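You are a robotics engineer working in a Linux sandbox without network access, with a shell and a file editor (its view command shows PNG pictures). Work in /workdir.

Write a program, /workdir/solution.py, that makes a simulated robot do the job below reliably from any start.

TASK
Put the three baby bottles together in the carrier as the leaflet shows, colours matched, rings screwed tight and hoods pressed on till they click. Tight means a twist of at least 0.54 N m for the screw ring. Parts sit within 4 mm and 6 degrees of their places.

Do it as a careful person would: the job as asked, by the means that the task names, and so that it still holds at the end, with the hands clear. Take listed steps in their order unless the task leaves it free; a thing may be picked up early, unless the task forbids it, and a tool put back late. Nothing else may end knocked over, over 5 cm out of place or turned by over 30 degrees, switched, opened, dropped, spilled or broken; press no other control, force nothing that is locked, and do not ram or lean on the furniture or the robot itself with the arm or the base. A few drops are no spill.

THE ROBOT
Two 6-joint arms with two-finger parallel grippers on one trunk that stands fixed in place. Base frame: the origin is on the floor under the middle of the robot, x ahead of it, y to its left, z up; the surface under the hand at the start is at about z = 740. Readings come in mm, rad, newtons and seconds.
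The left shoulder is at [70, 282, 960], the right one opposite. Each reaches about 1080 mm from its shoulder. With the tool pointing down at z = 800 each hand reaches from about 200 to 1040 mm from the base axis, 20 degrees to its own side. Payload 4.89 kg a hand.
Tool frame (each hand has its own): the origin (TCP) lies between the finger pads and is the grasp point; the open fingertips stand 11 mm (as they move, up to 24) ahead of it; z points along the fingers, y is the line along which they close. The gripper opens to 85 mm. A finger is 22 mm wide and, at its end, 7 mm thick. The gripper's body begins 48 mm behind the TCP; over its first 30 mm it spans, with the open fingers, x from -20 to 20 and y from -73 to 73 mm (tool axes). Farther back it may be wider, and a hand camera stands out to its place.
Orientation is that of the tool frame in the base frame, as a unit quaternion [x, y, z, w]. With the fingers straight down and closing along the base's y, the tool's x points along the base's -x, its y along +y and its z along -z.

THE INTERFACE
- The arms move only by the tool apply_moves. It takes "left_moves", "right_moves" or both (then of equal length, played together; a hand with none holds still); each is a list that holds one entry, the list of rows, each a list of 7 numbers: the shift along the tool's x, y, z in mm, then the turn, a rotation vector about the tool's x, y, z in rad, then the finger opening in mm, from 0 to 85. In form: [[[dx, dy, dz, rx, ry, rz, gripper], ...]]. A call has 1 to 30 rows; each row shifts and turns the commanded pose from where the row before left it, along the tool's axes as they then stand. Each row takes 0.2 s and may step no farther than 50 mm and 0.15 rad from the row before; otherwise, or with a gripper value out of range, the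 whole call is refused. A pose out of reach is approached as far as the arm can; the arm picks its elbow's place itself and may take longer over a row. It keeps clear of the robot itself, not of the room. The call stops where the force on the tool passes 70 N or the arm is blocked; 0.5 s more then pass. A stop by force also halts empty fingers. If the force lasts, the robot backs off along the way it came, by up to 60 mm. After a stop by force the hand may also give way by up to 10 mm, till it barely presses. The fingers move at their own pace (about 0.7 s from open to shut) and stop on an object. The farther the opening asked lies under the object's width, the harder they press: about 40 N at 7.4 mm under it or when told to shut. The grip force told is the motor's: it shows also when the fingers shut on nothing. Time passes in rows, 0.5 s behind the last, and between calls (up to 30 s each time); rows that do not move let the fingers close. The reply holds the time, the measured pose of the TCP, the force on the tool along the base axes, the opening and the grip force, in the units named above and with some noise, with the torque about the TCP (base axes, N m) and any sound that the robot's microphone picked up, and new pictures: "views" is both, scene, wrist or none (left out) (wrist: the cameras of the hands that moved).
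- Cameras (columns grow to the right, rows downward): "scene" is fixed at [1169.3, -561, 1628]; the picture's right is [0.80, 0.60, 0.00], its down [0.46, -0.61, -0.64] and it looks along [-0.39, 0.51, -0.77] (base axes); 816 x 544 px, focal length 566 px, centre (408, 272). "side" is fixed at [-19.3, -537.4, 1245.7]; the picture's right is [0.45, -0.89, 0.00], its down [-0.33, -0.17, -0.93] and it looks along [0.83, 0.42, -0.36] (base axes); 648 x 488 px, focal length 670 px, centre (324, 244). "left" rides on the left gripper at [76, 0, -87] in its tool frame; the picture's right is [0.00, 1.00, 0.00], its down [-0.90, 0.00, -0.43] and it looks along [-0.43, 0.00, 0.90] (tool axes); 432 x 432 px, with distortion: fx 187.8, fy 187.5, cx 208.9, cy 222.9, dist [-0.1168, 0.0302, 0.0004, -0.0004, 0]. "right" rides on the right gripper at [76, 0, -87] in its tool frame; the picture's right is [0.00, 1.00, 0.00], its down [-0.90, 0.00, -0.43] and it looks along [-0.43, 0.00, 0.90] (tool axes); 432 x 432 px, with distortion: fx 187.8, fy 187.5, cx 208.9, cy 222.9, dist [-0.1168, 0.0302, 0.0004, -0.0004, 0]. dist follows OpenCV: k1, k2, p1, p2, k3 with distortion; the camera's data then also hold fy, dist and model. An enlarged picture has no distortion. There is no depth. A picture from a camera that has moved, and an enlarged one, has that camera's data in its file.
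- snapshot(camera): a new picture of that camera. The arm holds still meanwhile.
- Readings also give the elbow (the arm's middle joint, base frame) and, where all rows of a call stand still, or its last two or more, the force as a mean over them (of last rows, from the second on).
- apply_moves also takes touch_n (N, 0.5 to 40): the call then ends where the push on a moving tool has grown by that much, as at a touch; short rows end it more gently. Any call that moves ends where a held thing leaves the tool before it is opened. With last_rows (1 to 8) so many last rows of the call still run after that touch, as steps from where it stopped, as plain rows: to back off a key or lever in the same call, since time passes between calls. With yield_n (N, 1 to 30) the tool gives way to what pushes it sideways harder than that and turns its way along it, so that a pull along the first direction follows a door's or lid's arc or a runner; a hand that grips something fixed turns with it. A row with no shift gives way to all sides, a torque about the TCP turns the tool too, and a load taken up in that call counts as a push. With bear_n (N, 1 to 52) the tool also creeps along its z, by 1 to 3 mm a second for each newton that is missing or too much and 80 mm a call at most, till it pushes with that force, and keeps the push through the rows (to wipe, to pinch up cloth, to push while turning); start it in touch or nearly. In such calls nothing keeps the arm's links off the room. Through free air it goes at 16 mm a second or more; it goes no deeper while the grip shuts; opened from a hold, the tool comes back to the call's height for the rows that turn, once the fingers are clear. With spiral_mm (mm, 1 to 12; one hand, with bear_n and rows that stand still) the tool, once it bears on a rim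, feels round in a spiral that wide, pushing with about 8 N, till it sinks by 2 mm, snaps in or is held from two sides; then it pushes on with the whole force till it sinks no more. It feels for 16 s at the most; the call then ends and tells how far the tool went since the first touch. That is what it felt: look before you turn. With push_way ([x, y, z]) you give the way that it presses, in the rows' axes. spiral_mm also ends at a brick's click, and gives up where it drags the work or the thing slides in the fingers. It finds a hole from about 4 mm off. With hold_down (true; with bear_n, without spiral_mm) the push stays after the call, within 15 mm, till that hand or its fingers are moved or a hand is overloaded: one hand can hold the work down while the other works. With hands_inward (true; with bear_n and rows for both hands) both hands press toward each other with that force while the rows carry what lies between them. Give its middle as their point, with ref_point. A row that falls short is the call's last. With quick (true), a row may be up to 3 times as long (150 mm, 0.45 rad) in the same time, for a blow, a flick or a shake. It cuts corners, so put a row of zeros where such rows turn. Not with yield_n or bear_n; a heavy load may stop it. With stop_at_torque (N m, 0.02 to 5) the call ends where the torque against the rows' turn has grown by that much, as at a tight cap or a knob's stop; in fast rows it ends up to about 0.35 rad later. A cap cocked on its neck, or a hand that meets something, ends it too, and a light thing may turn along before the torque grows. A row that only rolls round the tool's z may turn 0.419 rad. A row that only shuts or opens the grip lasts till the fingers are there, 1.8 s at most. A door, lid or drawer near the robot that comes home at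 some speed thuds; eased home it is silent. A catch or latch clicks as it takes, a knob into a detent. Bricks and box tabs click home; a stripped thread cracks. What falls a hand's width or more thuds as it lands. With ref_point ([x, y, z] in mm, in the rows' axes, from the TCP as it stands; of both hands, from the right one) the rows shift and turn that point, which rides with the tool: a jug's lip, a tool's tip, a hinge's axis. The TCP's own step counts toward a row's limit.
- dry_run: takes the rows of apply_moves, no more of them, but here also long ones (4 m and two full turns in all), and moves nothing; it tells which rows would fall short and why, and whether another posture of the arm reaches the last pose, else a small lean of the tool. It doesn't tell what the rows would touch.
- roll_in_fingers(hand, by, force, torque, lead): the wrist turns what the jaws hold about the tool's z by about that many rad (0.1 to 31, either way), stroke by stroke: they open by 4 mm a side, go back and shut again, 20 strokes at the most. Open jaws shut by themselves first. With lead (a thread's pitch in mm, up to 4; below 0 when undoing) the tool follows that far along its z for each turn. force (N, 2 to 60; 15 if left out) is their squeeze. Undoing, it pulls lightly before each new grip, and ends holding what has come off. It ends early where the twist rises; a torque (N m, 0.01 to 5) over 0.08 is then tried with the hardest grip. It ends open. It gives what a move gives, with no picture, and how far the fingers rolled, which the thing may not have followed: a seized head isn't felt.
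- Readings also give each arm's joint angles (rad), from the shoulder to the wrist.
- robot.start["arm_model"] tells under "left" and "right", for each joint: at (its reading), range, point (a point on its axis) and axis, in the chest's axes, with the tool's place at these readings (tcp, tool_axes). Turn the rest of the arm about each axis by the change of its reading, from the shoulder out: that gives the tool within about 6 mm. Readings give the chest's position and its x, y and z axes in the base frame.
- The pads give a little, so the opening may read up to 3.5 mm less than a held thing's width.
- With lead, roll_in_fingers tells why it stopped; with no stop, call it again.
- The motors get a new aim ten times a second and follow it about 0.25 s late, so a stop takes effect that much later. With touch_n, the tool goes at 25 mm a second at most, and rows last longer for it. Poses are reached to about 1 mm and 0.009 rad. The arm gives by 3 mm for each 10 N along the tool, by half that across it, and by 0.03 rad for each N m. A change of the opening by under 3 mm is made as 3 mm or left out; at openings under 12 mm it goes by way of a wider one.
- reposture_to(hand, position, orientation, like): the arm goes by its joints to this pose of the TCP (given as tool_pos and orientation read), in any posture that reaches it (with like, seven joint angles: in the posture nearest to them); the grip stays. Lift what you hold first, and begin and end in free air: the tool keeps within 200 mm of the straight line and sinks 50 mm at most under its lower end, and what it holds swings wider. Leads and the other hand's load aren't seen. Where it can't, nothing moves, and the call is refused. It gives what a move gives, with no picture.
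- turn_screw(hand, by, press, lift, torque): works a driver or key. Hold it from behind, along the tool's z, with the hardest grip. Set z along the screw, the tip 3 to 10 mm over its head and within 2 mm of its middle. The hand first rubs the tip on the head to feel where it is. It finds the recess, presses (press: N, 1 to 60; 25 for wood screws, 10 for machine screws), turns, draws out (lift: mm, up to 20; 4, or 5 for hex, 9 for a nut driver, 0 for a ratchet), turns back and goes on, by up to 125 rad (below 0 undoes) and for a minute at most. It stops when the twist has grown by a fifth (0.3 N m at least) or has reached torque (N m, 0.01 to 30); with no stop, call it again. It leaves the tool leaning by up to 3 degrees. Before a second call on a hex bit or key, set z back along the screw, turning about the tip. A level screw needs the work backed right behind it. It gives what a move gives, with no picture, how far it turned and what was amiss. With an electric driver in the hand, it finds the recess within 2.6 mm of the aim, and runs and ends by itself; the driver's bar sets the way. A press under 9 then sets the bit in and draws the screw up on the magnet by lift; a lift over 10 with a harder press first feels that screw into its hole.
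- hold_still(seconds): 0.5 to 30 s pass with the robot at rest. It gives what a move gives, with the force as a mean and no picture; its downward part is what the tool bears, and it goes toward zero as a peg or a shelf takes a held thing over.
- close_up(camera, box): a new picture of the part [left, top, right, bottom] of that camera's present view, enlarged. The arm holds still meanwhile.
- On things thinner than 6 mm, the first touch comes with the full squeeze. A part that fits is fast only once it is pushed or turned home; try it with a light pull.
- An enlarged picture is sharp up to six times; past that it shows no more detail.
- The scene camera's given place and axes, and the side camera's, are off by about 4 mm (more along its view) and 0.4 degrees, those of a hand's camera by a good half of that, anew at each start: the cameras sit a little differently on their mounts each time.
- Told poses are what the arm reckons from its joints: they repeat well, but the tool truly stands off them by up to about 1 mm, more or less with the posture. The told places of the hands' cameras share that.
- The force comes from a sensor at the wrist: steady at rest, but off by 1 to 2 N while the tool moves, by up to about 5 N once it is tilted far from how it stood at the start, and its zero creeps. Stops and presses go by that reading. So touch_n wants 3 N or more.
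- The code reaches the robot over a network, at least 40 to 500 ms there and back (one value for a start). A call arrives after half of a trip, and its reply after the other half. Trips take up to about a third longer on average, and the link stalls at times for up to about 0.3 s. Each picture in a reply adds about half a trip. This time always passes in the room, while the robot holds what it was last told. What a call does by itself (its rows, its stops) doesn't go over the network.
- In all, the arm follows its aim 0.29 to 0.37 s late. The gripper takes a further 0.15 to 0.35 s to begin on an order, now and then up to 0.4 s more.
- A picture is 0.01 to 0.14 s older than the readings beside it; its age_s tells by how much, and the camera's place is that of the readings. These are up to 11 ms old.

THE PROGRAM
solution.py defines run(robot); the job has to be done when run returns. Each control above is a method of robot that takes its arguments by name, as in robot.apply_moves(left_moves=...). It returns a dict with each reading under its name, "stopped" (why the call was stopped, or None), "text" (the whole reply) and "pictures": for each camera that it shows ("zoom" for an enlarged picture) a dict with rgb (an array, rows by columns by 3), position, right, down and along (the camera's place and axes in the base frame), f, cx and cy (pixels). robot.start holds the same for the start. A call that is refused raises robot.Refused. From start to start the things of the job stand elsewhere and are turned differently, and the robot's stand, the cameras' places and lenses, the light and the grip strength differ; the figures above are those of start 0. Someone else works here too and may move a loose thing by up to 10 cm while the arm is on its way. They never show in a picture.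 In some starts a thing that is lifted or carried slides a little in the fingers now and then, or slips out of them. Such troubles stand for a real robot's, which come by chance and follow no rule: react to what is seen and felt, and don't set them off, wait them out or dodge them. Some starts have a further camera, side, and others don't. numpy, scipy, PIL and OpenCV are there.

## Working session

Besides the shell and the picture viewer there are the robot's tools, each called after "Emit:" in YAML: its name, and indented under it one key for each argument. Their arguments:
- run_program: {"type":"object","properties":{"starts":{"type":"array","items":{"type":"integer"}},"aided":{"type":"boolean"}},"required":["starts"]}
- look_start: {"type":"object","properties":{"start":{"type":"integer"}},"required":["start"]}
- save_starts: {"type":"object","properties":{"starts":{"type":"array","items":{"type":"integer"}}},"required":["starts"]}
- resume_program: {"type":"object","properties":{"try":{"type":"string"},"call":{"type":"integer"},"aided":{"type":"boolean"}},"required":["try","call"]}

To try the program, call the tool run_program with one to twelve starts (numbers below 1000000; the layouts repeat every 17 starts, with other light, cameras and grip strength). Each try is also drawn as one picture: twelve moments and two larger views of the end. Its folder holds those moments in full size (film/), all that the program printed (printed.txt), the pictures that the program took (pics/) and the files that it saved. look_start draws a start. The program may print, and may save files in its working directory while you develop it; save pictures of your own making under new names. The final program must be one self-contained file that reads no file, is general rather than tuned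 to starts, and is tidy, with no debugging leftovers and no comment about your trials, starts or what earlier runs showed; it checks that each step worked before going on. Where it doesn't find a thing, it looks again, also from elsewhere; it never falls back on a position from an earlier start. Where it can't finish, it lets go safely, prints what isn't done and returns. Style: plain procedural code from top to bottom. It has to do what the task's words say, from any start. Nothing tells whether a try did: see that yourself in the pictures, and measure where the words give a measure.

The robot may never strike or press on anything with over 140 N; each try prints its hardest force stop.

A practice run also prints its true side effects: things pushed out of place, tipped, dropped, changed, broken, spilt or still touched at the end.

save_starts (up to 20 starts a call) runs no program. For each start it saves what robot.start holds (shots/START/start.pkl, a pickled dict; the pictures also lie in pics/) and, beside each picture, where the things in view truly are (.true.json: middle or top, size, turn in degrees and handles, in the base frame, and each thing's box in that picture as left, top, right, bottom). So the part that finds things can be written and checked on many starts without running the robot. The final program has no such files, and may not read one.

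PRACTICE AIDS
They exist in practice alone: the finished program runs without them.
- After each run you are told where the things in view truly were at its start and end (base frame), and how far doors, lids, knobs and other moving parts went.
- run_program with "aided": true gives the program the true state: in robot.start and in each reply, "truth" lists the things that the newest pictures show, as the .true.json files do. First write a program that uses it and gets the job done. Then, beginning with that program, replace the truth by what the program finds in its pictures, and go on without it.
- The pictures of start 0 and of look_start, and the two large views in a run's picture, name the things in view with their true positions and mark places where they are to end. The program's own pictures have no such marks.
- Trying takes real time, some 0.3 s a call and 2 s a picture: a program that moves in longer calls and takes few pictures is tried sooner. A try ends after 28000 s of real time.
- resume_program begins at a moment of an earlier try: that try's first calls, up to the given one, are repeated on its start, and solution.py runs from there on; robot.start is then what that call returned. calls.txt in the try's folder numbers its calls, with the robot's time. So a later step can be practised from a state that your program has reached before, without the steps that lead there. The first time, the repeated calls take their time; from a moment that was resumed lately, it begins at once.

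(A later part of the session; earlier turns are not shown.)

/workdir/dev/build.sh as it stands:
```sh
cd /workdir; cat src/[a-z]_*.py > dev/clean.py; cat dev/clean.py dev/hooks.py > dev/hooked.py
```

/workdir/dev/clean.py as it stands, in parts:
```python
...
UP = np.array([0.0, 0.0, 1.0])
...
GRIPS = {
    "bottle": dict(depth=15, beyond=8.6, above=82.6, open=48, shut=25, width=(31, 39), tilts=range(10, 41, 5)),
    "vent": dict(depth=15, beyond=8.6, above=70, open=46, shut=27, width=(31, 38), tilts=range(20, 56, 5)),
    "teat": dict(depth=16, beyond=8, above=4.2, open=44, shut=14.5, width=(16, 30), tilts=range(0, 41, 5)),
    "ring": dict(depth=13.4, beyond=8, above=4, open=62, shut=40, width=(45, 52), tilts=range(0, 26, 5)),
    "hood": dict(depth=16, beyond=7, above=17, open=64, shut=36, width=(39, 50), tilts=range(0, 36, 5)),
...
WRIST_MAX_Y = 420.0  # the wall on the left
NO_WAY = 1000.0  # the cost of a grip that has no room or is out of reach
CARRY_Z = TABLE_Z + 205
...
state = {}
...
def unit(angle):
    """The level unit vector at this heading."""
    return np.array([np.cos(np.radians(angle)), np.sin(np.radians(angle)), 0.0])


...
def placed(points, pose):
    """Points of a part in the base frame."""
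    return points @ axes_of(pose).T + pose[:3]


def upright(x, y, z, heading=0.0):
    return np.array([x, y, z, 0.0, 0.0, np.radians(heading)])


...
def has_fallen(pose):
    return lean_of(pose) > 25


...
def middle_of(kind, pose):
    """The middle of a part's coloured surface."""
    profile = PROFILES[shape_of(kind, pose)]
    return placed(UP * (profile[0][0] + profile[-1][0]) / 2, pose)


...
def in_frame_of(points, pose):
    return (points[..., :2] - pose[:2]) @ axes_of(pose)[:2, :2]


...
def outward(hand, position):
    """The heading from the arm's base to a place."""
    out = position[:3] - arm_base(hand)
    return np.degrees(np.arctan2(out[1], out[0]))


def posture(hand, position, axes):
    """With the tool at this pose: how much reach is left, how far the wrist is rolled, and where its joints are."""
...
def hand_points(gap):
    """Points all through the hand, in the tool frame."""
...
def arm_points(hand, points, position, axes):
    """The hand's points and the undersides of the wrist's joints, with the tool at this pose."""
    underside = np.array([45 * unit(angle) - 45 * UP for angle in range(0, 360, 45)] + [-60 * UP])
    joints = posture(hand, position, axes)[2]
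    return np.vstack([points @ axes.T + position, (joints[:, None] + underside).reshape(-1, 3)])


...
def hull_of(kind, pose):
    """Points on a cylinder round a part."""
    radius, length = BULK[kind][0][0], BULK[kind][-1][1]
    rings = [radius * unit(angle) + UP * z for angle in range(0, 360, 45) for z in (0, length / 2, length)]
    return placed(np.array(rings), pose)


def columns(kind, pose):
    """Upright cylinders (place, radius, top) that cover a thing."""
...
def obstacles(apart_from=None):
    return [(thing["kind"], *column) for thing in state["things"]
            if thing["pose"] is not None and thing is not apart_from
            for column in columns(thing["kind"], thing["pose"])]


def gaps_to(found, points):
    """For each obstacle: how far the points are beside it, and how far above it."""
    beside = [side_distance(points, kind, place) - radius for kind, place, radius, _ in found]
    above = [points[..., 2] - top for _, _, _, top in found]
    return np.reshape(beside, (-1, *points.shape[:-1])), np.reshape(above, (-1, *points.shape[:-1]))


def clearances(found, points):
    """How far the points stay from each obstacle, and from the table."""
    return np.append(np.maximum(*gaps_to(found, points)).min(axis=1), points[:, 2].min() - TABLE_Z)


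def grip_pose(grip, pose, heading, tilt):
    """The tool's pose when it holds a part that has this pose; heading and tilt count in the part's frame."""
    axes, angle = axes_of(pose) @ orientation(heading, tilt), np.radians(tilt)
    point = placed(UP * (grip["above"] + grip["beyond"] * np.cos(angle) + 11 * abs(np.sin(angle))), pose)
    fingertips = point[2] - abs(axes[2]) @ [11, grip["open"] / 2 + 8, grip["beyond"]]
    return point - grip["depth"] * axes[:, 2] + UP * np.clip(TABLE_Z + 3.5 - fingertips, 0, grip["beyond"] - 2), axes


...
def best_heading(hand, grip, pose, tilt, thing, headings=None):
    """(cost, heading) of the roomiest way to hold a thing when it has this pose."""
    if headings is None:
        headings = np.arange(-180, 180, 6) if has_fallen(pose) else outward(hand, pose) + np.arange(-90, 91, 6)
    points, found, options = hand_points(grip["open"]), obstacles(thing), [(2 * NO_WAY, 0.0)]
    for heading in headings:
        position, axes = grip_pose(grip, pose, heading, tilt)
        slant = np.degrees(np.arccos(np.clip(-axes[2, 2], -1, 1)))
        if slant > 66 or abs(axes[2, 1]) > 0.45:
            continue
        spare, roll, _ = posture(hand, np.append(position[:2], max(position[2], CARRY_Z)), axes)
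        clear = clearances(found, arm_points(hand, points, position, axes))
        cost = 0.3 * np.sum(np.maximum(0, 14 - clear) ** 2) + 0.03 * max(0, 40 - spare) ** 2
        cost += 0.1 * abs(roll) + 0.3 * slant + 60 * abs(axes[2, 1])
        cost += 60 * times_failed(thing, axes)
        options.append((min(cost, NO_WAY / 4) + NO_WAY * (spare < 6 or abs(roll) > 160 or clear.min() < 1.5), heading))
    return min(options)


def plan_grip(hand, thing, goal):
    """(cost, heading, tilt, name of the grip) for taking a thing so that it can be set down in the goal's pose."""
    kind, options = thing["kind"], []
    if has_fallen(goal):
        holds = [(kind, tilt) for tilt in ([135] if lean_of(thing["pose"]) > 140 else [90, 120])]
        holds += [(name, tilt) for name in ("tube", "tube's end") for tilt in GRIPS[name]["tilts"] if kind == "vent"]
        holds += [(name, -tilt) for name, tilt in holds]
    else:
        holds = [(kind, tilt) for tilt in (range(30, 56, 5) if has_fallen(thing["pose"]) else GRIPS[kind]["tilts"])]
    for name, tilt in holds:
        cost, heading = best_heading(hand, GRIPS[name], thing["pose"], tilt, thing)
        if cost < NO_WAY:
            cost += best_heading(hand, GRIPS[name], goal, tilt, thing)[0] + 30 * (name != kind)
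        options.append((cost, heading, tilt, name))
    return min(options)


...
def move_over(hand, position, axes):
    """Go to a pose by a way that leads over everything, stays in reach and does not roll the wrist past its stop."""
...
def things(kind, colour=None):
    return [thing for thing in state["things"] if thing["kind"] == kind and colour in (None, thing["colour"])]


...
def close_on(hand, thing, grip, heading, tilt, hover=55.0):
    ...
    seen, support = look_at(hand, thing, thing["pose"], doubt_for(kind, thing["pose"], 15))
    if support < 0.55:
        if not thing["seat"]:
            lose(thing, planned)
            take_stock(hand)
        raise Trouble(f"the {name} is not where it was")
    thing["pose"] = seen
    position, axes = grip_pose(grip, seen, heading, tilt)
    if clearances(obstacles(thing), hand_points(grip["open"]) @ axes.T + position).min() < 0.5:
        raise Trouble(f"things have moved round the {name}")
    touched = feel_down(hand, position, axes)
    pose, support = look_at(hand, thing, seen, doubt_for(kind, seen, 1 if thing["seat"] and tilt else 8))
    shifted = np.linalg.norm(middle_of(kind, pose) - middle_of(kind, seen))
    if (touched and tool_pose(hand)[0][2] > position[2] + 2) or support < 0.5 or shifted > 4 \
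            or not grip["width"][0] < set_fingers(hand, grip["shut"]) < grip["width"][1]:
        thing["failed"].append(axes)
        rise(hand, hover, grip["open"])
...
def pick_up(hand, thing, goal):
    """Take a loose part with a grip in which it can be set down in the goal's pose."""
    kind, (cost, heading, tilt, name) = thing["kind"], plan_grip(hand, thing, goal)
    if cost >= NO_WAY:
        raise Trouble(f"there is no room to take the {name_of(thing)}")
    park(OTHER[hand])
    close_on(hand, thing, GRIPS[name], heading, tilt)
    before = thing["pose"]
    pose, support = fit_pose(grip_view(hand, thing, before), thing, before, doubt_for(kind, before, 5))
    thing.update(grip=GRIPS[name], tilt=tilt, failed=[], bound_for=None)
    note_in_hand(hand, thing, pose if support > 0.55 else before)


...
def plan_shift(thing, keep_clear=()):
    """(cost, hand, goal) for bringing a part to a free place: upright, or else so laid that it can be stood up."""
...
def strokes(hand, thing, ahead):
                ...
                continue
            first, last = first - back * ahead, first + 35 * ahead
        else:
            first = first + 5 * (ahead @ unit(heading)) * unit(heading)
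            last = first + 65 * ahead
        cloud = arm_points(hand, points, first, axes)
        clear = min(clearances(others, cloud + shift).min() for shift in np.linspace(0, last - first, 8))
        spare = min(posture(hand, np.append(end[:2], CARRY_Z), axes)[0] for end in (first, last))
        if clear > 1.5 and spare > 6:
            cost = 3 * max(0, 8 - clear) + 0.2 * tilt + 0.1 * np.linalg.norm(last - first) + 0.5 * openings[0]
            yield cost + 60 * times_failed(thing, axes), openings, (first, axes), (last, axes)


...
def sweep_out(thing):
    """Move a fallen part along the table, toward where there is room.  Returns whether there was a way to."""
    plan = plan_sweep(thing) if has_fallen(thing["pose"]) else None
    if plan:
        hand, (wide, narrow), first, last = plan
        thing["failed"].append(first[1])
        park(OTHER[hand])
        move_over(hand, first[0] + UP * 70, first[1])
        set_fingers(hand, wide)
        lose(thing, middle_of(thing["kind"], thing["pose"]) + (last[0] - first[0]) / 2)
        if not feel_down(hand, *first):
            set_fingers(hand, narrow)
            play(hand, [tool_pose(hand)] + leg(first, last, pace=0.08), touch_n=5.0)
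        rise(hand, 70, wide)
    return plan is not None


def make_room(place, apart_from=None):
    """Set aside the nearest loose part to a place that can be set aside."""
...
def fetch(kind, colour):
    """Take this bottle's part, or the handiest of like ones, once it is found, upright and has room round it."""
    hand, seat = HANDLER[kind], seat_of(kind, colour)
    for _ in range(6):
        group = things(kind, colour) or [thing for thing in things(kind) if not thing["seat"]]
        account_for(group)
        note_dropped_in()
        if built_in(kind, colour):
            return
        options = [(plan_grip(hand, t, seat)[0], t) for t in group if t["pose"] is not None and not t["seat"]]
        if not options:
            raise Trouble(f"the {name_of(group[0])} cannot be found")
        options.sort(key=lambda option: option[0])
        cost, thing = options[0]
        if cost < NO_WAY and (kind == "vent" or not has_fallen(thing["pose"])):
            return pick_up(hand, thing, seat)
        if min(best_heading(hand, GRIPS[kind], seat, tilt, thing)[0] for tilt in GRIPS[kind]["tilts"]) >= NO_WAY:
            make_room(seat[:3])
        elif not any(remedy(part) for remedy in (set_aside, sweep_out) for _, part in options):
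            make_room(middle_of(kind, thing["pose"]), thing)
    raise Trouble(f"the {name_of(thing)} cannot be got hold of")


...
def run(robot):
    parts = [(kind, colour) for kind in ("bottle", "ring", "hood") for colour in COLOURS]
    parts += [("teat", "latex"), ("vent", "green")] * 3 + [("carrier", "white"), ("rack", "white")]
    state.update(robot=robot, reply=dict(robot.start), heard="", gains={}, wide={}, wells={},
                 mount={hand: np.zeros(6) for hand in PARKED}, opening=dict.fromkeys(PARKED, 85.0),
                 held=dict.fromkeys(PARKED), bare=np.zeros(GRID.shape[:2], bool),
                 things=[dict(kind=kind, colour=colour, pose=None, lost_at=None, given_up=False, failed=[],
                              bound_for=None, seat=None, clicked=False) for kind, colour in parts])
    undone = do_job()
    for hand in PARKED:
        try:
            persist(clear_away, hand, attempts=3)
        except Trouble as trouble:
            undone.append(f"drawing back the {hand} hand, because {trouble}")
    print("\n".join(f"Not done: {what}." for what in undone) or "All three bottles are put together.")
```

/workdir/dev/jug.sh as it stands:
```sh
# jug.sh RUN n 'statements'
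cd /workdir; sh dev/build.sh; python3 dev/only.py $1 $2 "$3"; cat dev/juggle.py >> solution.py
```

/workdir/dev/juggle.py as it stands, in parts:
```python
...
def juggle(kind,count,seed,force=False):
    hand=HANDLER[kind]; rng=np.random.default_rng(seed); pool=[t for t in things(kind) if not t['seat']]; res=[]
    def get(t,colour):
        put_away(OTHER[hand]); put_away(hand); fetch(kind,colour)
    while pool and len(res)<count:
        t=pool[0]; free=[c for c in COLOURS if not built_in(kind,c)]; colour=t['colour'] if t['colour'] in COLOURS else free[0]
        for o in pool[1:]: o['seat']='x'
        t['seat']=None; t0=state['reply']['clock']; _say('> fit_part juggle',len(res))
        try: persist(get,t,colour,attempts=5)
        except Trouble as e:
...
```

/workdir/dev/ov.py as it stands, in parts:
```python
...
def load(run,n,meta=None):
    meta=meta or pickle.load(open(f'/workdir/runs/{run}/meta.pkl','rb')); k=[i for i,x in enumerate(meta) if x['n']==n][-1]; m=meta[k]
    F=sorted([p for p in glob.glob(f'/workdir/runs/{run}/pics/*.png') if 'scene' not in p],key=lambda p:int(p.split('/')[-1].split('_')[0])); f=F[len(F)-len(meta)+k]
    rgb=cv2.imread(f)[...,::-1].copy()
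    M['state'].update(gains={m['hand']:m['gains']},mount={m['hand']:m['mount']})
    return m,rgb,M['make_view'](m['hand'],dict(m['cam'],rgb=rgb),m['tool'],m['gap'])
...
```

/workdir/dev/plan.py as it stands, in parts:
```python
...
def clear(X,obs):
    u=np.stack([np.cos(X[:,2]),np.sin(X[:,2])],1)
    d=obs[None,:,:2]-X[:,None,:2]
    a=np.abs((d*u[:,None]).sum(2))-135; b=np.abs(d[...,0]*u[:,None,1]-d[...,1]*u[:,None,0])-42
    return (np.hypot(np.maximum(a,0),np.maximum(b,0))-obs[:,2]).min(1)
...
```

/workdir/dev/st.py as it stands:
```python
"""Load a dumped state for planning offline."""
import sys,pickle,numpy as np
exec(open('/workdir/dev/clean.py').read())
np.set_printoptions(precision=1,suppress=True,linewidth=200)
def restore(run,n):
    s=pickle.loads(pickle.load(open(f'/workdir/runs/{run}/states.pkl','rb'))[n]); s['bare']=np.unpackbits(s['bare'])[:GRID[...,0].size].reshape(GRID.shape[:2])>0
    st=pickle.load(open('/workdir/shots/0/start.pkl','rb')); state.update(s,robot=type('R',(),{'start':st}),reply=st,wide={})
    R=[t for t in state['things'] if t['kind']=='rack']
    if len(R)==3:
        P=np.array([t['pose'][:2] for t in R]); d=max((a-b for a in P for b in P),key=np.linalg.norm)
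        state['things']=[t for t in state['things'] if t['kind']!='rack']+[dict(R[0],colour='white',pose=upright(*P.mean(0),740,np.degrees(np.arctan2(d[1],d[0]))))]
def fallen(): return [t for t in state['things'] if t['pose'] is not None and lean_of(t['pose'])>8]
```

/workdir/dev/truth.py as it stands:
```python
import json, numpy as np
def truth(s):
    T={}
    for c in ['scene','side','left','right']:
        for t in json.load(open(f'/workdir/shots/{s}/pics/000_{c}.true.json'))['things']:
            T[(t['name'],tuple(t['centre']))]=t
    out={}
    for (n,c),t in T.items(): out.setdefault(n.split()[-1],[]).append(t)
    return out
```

```bash
cd /workdir && export OMP_NUM_THREADS=1 && awk '/^\[(8[4-7]) /' runs/034_start210/log.txt | grep note_lost | cut -c1-150 | head -2; python3 - <<'EOF'
exec(open('/workdir/dev/st.py').read())
meta=pickle.load(open('/workdir/runs/034_start210/meta.pkl','rb'))
F=[f for m in meta if 84<=m['n']<=87 for f in m['fits'] if f[0]=='vent' and has_fallen(f[4]) and f[5]>.8]
pose=max(F,key=lambda f:f[5])[4]
restore('029_start210',119); t=things('vent')[0]; print([x['pose'][:2] for x in things('vent')])
t=min(things('vent'),key=lambda x:-x['pose'][1]); t['pose']=pose; t['failed']=[]
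R=things('rack')[0]['pose']; print('rack',R[:2],np.degrees(R[5]),'foot',pose[:3],in_frame_of(pose,R),'head',placed(UP*75,pose),in_frame_of(placed(UP*75,pose),R))
pickle.dump(pose,open('/tmp/p1.pkl','wb'))
others=obstacles(t); hull=hull_of('vent',pose)
for a in range(0,360,15):
    ahead=unit(a); gaps=[np.maximum(*gaps_to(others,hull+s*ahead)) for s in range(0,71,10)]
    if not np.any(gaps<np.minimum(gaps[0],3)-2):
        aim=placed(UP*70,pose); aim[2]=743.5; own=[('vent',*c) for c in columns('vent',pose)]; best=[]
        for h,tl in product(outward('left',aim)+np.arange(-90,91,15),(0,25,45)):
            p,ax=grip_pose(GRIPS['sweep'],upright(*aim),h,tl); cl=arm_points('left',hand_points(0),p,ax)
            back=next((s for s in range(20,111,5) if clearances(own,cl-s*ahead)[:-1].min()>4),0)
            c=min(clearances(others,cl+s*ahead).min() for s in np.linspace(-back,35,8)); sp=min(posture('left',np.append((p+s*ahead)[:2],CARRY_Z),ax)[0] for s in(-back,35))
            if back and sp>6: best.append((round(c,1),round(h),tl,back,round(sp),round(ahead@ax[:,2],2)))
        print(a,sorted(best)[::-1][:2])
EOF
```

```text
[87 380]     fit note_lost green-vent sup 0.85 [899.2 267.8 744.1] d [ 2.3  1.9 -4.3  0.3 -0.6  0.7] err [-1.4  0.2  1.4] tilt 80
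[87 380]     fit note_lost green-vent sup 0.85 [899.2 267.8 744.1] d [ 2.1  1.8 -3.9  0.2 -0.4  0.6] err [-1.4  0.1  1.4] tilt 80
[array([945.5, 284.2]), array([951.4, 215.8]), array([957.3, 150.7])]
rack [951.4 216.9] 95.05468727126224 foot [899.2 267.8 744.2] [55.3 47.6] head [913.6 340.  758.3] [125.9  26.8]
105 [(np.float64(-25.6), 54, 45, 80, 85, np.float64(0.45)), (np.float64(-25.7), -21, 25, 90, 12, np.float64(-0.25))]
120 [(np.float64(-26.6), 69, 25, 60, 26, np.float64(0.27)), (np.float64(-26.7), 24, 45, 85, 131, np.float64(-0.07))]
135 [(np.float64(-26.3), -6, 25, 65, 49, np.float64(-0.33)), (np.float64(-26.4), 24, 25, 55, 93, np.float64(-0.15))]
150 [(np.float64(-25.4), -21, 25, 60, 28, np.float64(-0.42)), (np.float64(-26.2), 9, 25, 65, 85, np.float64(-0.33))]
165 [(np.float64(-17.6), -36, 25, 60, 11, np.float64(-0.4)), (np.float64(-18.6), -21, 45, 75, 10, np.float64(-0.7))]
180 [(np.float64(-4.4), -36, 25, 70, 20, np.float64(-0.34)), (np.float64(-8.1), -21, 25, 60, 46, np.float64(-0.4))]
195 [(np.float64(-6.0), -21, 25, 70, 28, np.float64(-0.34)), (np.float64(-6.4), -6, 25, 65, 57, np.float64(-0.4))]
210 [(np.float64(-0.8), -21, 25, 75, 8, np.float64(-0.27)), (np.float64(-4.7), -6, 45, 85, 24, np.float64(-0.57))]
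225 [(np.float64(-0.2), -6, 45, 80, 10, np.float64(-0.45)), (np.float64(-0.8), -6, 25, 75, 21, np.float64(-0.27))]
240 [(np.float64(3.5), -6, 45, 65, 10, np.float64(-0.29)), (np.float64(3.0), -6, 25, 65, 18, np.float64(-0.17))]
```

```bash
cd /workdir && export OMP_NUM_THREADS=1 && cat > /tmp/t2.py <<'EOF'
exec(open('/workdir/dev/st.py').read())
pose=pickle.load(open('/tmp/p1.pkl','rb')); restore('029_start210',119)
t=min(things('vent'),key=lambda x:-x['pose'][1]); t['pose']=pose; t['failed']=[]
O=obstacles(t)
for name,tilts in (('vent',(30,55,90,120,-90,-120)),('tube',(60,90,115,135,-60,-90,-115,-135)),("tube's end",(70,90,115,-70,-90,-115))):
    g=GRIPS[name]; P=hand_points(g['open'])
    for tl in tilts:
        r=[]
        for h in range(-180,180,6):
            p,ax=grip_pose(g,pose,h,tl); sl=np.degrees(np.arccos(-ax[2,2]))
            if sl>66 or abs(ax[2,1])>.8: continue
            sp,roll,_=posture('left',np.append(p[:2],CARRY_Z),ax); c=clearances(O,arm_points('left',P,p,ax))
            r.append((round(float(min(sp-6,c.min()-1.5)),1),h,round(float(ax[2,1]),2),round(sp),round(float(c.min()),1),(O+[('table',)])[c.argmin()][0],round(roll)))
        print(name,tl,sorted(r)[::-1][:1])
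print(plan_shift(t)[0])
EOF
python3 /tmp/t2.py
```

```text
vent 30 [(-114.2, 36, 0.58, -108, -1.9, 'table', 72)]
vent 55 [(-33.9, 6, 0.1, -28, 6.0, 'table', 68)]
vent 90 [(-0.9, -30, -0.49, 90, 0.6, 'rack', 72)]
vent 120 [(-7.9, -48, -0.73, 196, -6.4, 'table', 76)]
vent -90 [(-0.9, 150, 0.49, 90, 0.6, 'rack', -108)]
vent -120 [(-7.9, 132, 0.73, 196, -6.4, 'table', -104)]
tube 60 [(-8.5, -30, -0.49, -1, -7.0, 'rack', 62)]
tube 90 [(-6.4, -48, -0.73, 106, -4.9, 'rack', 73)]
tube 115 [(-7.4, -42, -0.66, 196, -5.9, 'rack', 78)]
tube 135 [(-18.7, -24, -0.4, 120, -17.2, 'rack', 86)]
tube -60 [(-8.5, 150, 0.49, -1, -7.0, 'rack', -118)]
tube -90 [(-6.4, 132, 0.73, 106, -4.9, 'rack', -107)]
tube -115 [(-7.4, 138, 0.66, 196, -5.9, 'rack', -102)]
tube -135 [(-12.2, 150, 0.49, 133, -10.7, 'rack', -96)]
tube's end 70 [(-7.2, -48, -0.73, 37, -5.7, 'table', 67)]
tube's end 90 [(-6.6, -36, -0.58, 139, -5.1, 'table', 75)]
tube's end 115 [(-7.6, -24, -0.4, 143, -6.1, 'table', 83)]
tube's end -70 [(-7.2, 132, 0.73, 37, -5.7, 'table', -113)]
tube's end -90 [(-6.6, 144, 0.58, 139, -5.1, 'table', -105)]
tube's end -115 [(-7.6, 156, 0.4, 143, -6.1, 'table', -97)]
1000.0
```

```bash
cd /workdir && export OMP_NUM_THREADS=1 && python3 - <<'EOF'
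import sys; sys.path.insert(0,'/workdir/dev'); from ed import *
sub(A,'''NO_WAY = 1000.0''','''MARGIN = 1.5  # how far the hand's outline stays from other things, unless a part cannot be had that way
NO_WAY = 1000.0''')
sub(D,'''        options.append((min(cost, NO_WAY / 4) + NO_WAY * (spare < 6 or abs(roll) > 160 or clear.min() < 1.5), heading))
''','''        barred = spare < 6 or abs(roll) > 160 or clear.min() < thing["margin"]
        options.append((min(cost, NO_WAY / 4) + NO_WAY * barred, heading))
''')
sub(D,'''> 140 else [90, 120])]''','''> 140 else [70, 90, 120])]''')
sub(E,'''@ axes.T + position).min() < 0.5:''','''@ axes.T + position).min() < thing["margin"] - 1:''')
sub(E,'''tilt=tilt, failed=[], bound_for=None)''','''tilt=tilt, failed=[], margin=MARGIN, bound_for=None)''')
sub(E,'''        if clear > 1.5 and spare > 6:''','''        if clear > thing["margin"] and spare > 6:''')
sub(E,'''            make_room(middle_of(kind, thing["pose"]), thing)
''','''            thing["margin"] = max(thing["margin"] - MARGIN, -2 * MARGIN)
            make_room(middle_of(kind, thing["pose"]), thing)
''')
sub(E,'''                              bound_for=None, seat=None, clicked=False) for kind, colour in parts])''','''                              margin=MARGIN, bound_for=None, seat=None, clicked=False) for kind, colour in parts])''')
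s=open('/workdir/dev/st.py').read()
s=s.replace("    R=[t for","    for t in state['things']: t.setdefault('margin',1.5)\n    R=[t for")
open('/workdir/dev/st.py','w').write(s)
EOF
sh dev/build.sh; awk 'length>120' dev/clean.py; python3 /tmp/t2.py | tail -1; cat dev/only.py | head -30;  timeout 500 python3 dev/wall.py 2 vent bottle 2>&1 | sed 's/array//g' | tail -22
```

```text
89.62220720636606
"""only.py RUN n 'python statements': go on from a dump with just these statements."""
import sys,subprocess
open('/tmp/extra.py','w').write('''
def do_job():
    survey('left'); draw_carrier_near()
    try:
'''+''.join('        '+l+'\n' for l in sys.argv[3].split(';'))+'''    except Trouble as e: return [str(e)]
    return []
''')
subprocess.run(['python3','/workdir/dev/resume.py',sys.argv[1],sys.argv[2],'99','/tmp/extra.py'],check=True)
  208 156 vent rack [1076.   42.] hd 93 None 2s
  208 100 bottle rack [918. 190.] hd 182 ('left', ([0, 0]), ([-82., -48.])) 0s
  209 145 vent rack [1030.   22.] hd 185 None 5s
  209 145 vent rack [1029.   26.] hd 148 None 5s
  210 75 bottle rack [884. 245.] hd 228 ('left', ([0, 0]), ([-42., -74.])) 0s
  211 97 bottle rack [890. 230.] hd 18 ('left', ([0, 0]), ([-55., -95.])) 1s
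  212 121 vent carrier [878.  35.] hd 202 None 4s
  212 92 bottle carrier [824.  99.] hd 89 ('left', ([0, 0]), ([-116.,   31.])) 1s
  213 83 bottle carrier [797.  95.] hd 298 ('left', ([0, 0]), ([-60.,  60.])) 0s
  214 88 bottle rack [890. 287.] hd 352 ('left', ([0, 0]), ([-30., 111.])) 1s
  214 105 bottle rack [883. 305.] hd 197 ('left', ([0, 0]), ([   0., -110.])) 1s
  215 184 vent carrier [884. -17.] hd 350 None 5s
  215 170 vent rack [1017.  126.] hd 79 None 2s
{'vent': (10, 0.6), 'vent+sweep': (10, 0.6), 'bottle': (16, 0.44), 'bottle+sweep': (16, 0.0)}
```

```bash
cd /workdir && export OMP_NUM_THREADS=1 && sed -i "s/    hand=HANDLER\[kind\]; rng=/    for t in state['things']: t.setdefault('margin',1.5)\n    hand=HANDLER[kind]; rng=/" dev/juggle.py && sh dev/jug.sh 029_start210 363 "juggle('hood',6,2,True)" && python3 -c "
import ast;ast.parse(open('/workdir/solution.py').read())"
```

```text
(no output)
```

Emit:
resume_program:
  try: "029_start210"
  call: 362
  aided: true

```text
start 210: the program ran to its end; ended at 2064 s after 541 calls; force stops 0; side effects: bp hood on the floor; bp hood on the floor; picture: runs/035_start210/film.png
truly, at the start (base frame, mm): bottle carrier middle [870.0, -86.0, 757.0], turned -96.0 degrees; vented bottle middle [819.0, 233.0, 790.0], turned -98.0 degrees; vent tube middle [945.0, 281.0, 795.0], turned -84.0 degrees; latex teat middle [705.0, 324.0, 759.0], turned -75.0 degrees; vented bottle middle [758.0, 50.0, 790.0], turned -105.0 degrees; vent tube middle [951.0, 217.0, 795.0], turned -84.0 degrees; latex teat middle [702.0, 225.0, 759.0], turned -93.0 degrees; vented bottle middle [791.0, 307.0, 790.0], turned -90.0 degrees; vent tube middle [958.0, 152.0, 795.0], turned -84.0 degrees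; latex teat middle [827.0, 121.0, 759.0], turned -79.0 degrees; screw ring middle [720.0, -439.0, 750.0], turned -81.0 degrees; bottle hood middle [790.0, -317.0, 763.0], turned -78.0 degrees; screw ring middle [717.0, -196.0, 750.0], turned -72.0 degrees; bottle hood middle [811.0, -415.0, 763.0], turned -92.0 degrees; screw ring middle [692.0, -302.0, 750.0], turned -112.0 degrees; bottle hood middle [897.0, -270.0, 763.0], turned -97.0 degrees
truly, at the end (base frame, mm): 
Trying again: the pink hood cannot be found.
Trying again: the pink hood cannot be found.
Trying again: the pink hood cannot be found.
Trying again: the pink hood cannot be found.
Trying again: the yellow hood cannot be found.
Trying again: the yellow hood cannot be found.
Trying again: the yellow hood cannot be found.
Trying again: the yellow hood cannot be found.
hood [24, 'FAIL', 15, 54, 'FAIL', 17]
All three bottles are put together.
```

```bash
cd /workdir && export OMP_NUM_THREADS=1 && grep -E '!!!|> (sweep|set_aside|make_room)' runs/035_start210/log.txt | cut -c1-170 | uniq | grep -v 'cannot be found' | head -30
```

```text
[14 813] !!! DROP pink-hood [ 715.9 -222.1  864.3]
[17 816] !!! NOW [([539.0, -563.0, 23.0], 98), ([811.0, -415.0, 763.0], 0), ([897.0, -270.0, 763.0], 0)]
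[254 1369] !!! DROP yellow-hood [ 814.6 -271.1  870.9]
[257 1371] !!! NOW [([539.0, -563.0, 23.0], 98), ([847.0, -605.0, 763.0], 98), ([897.0, -270.0, 763.0], 0)]
[264 1388] > sweep_out yellow-hood
[271 1416] !!! SWEPT True
[272 1416] !!! NOW [([539.0, -563.0, 23.0], 98), ([784.0, -604.0, 763.0], 98), ([897.0, -270.0, 763.0], 0)]
[275 1421] > set_aside yellow-hood
[298 1479] !!! DROP yellow-hood [ 741.5 -186.5  868.1]
[301 1481] !!! NOW []
```

```bash
cd /workdir && export OMP_NUM_THREADS=1 && python3 - <<'EOF'
import sys; sys.path.insert(0,'/workdir/dev'); from ed import *
sub(E,'''        move_over(hand, first[0] + UP * 70, first[1])
''','''        state["opening"][hand] = max(wide, 14)
        move_over(hand, first[0] + UP * 70, first[1])
''')
EOF
sh dev/build.sh; awk 'length>120' dev/clean.py; timeout 300 python3 dev/mock.py 3 2>&1 | tail -2; rm -rf dev/src_v5; cp -r src dev/src_v5; cp dev/hooked.py solution.py
```

```text
All three bottles are put together.
3  seated 15 t 727 calls 414 real 37 carrier [-20.  10.] bumps []
```

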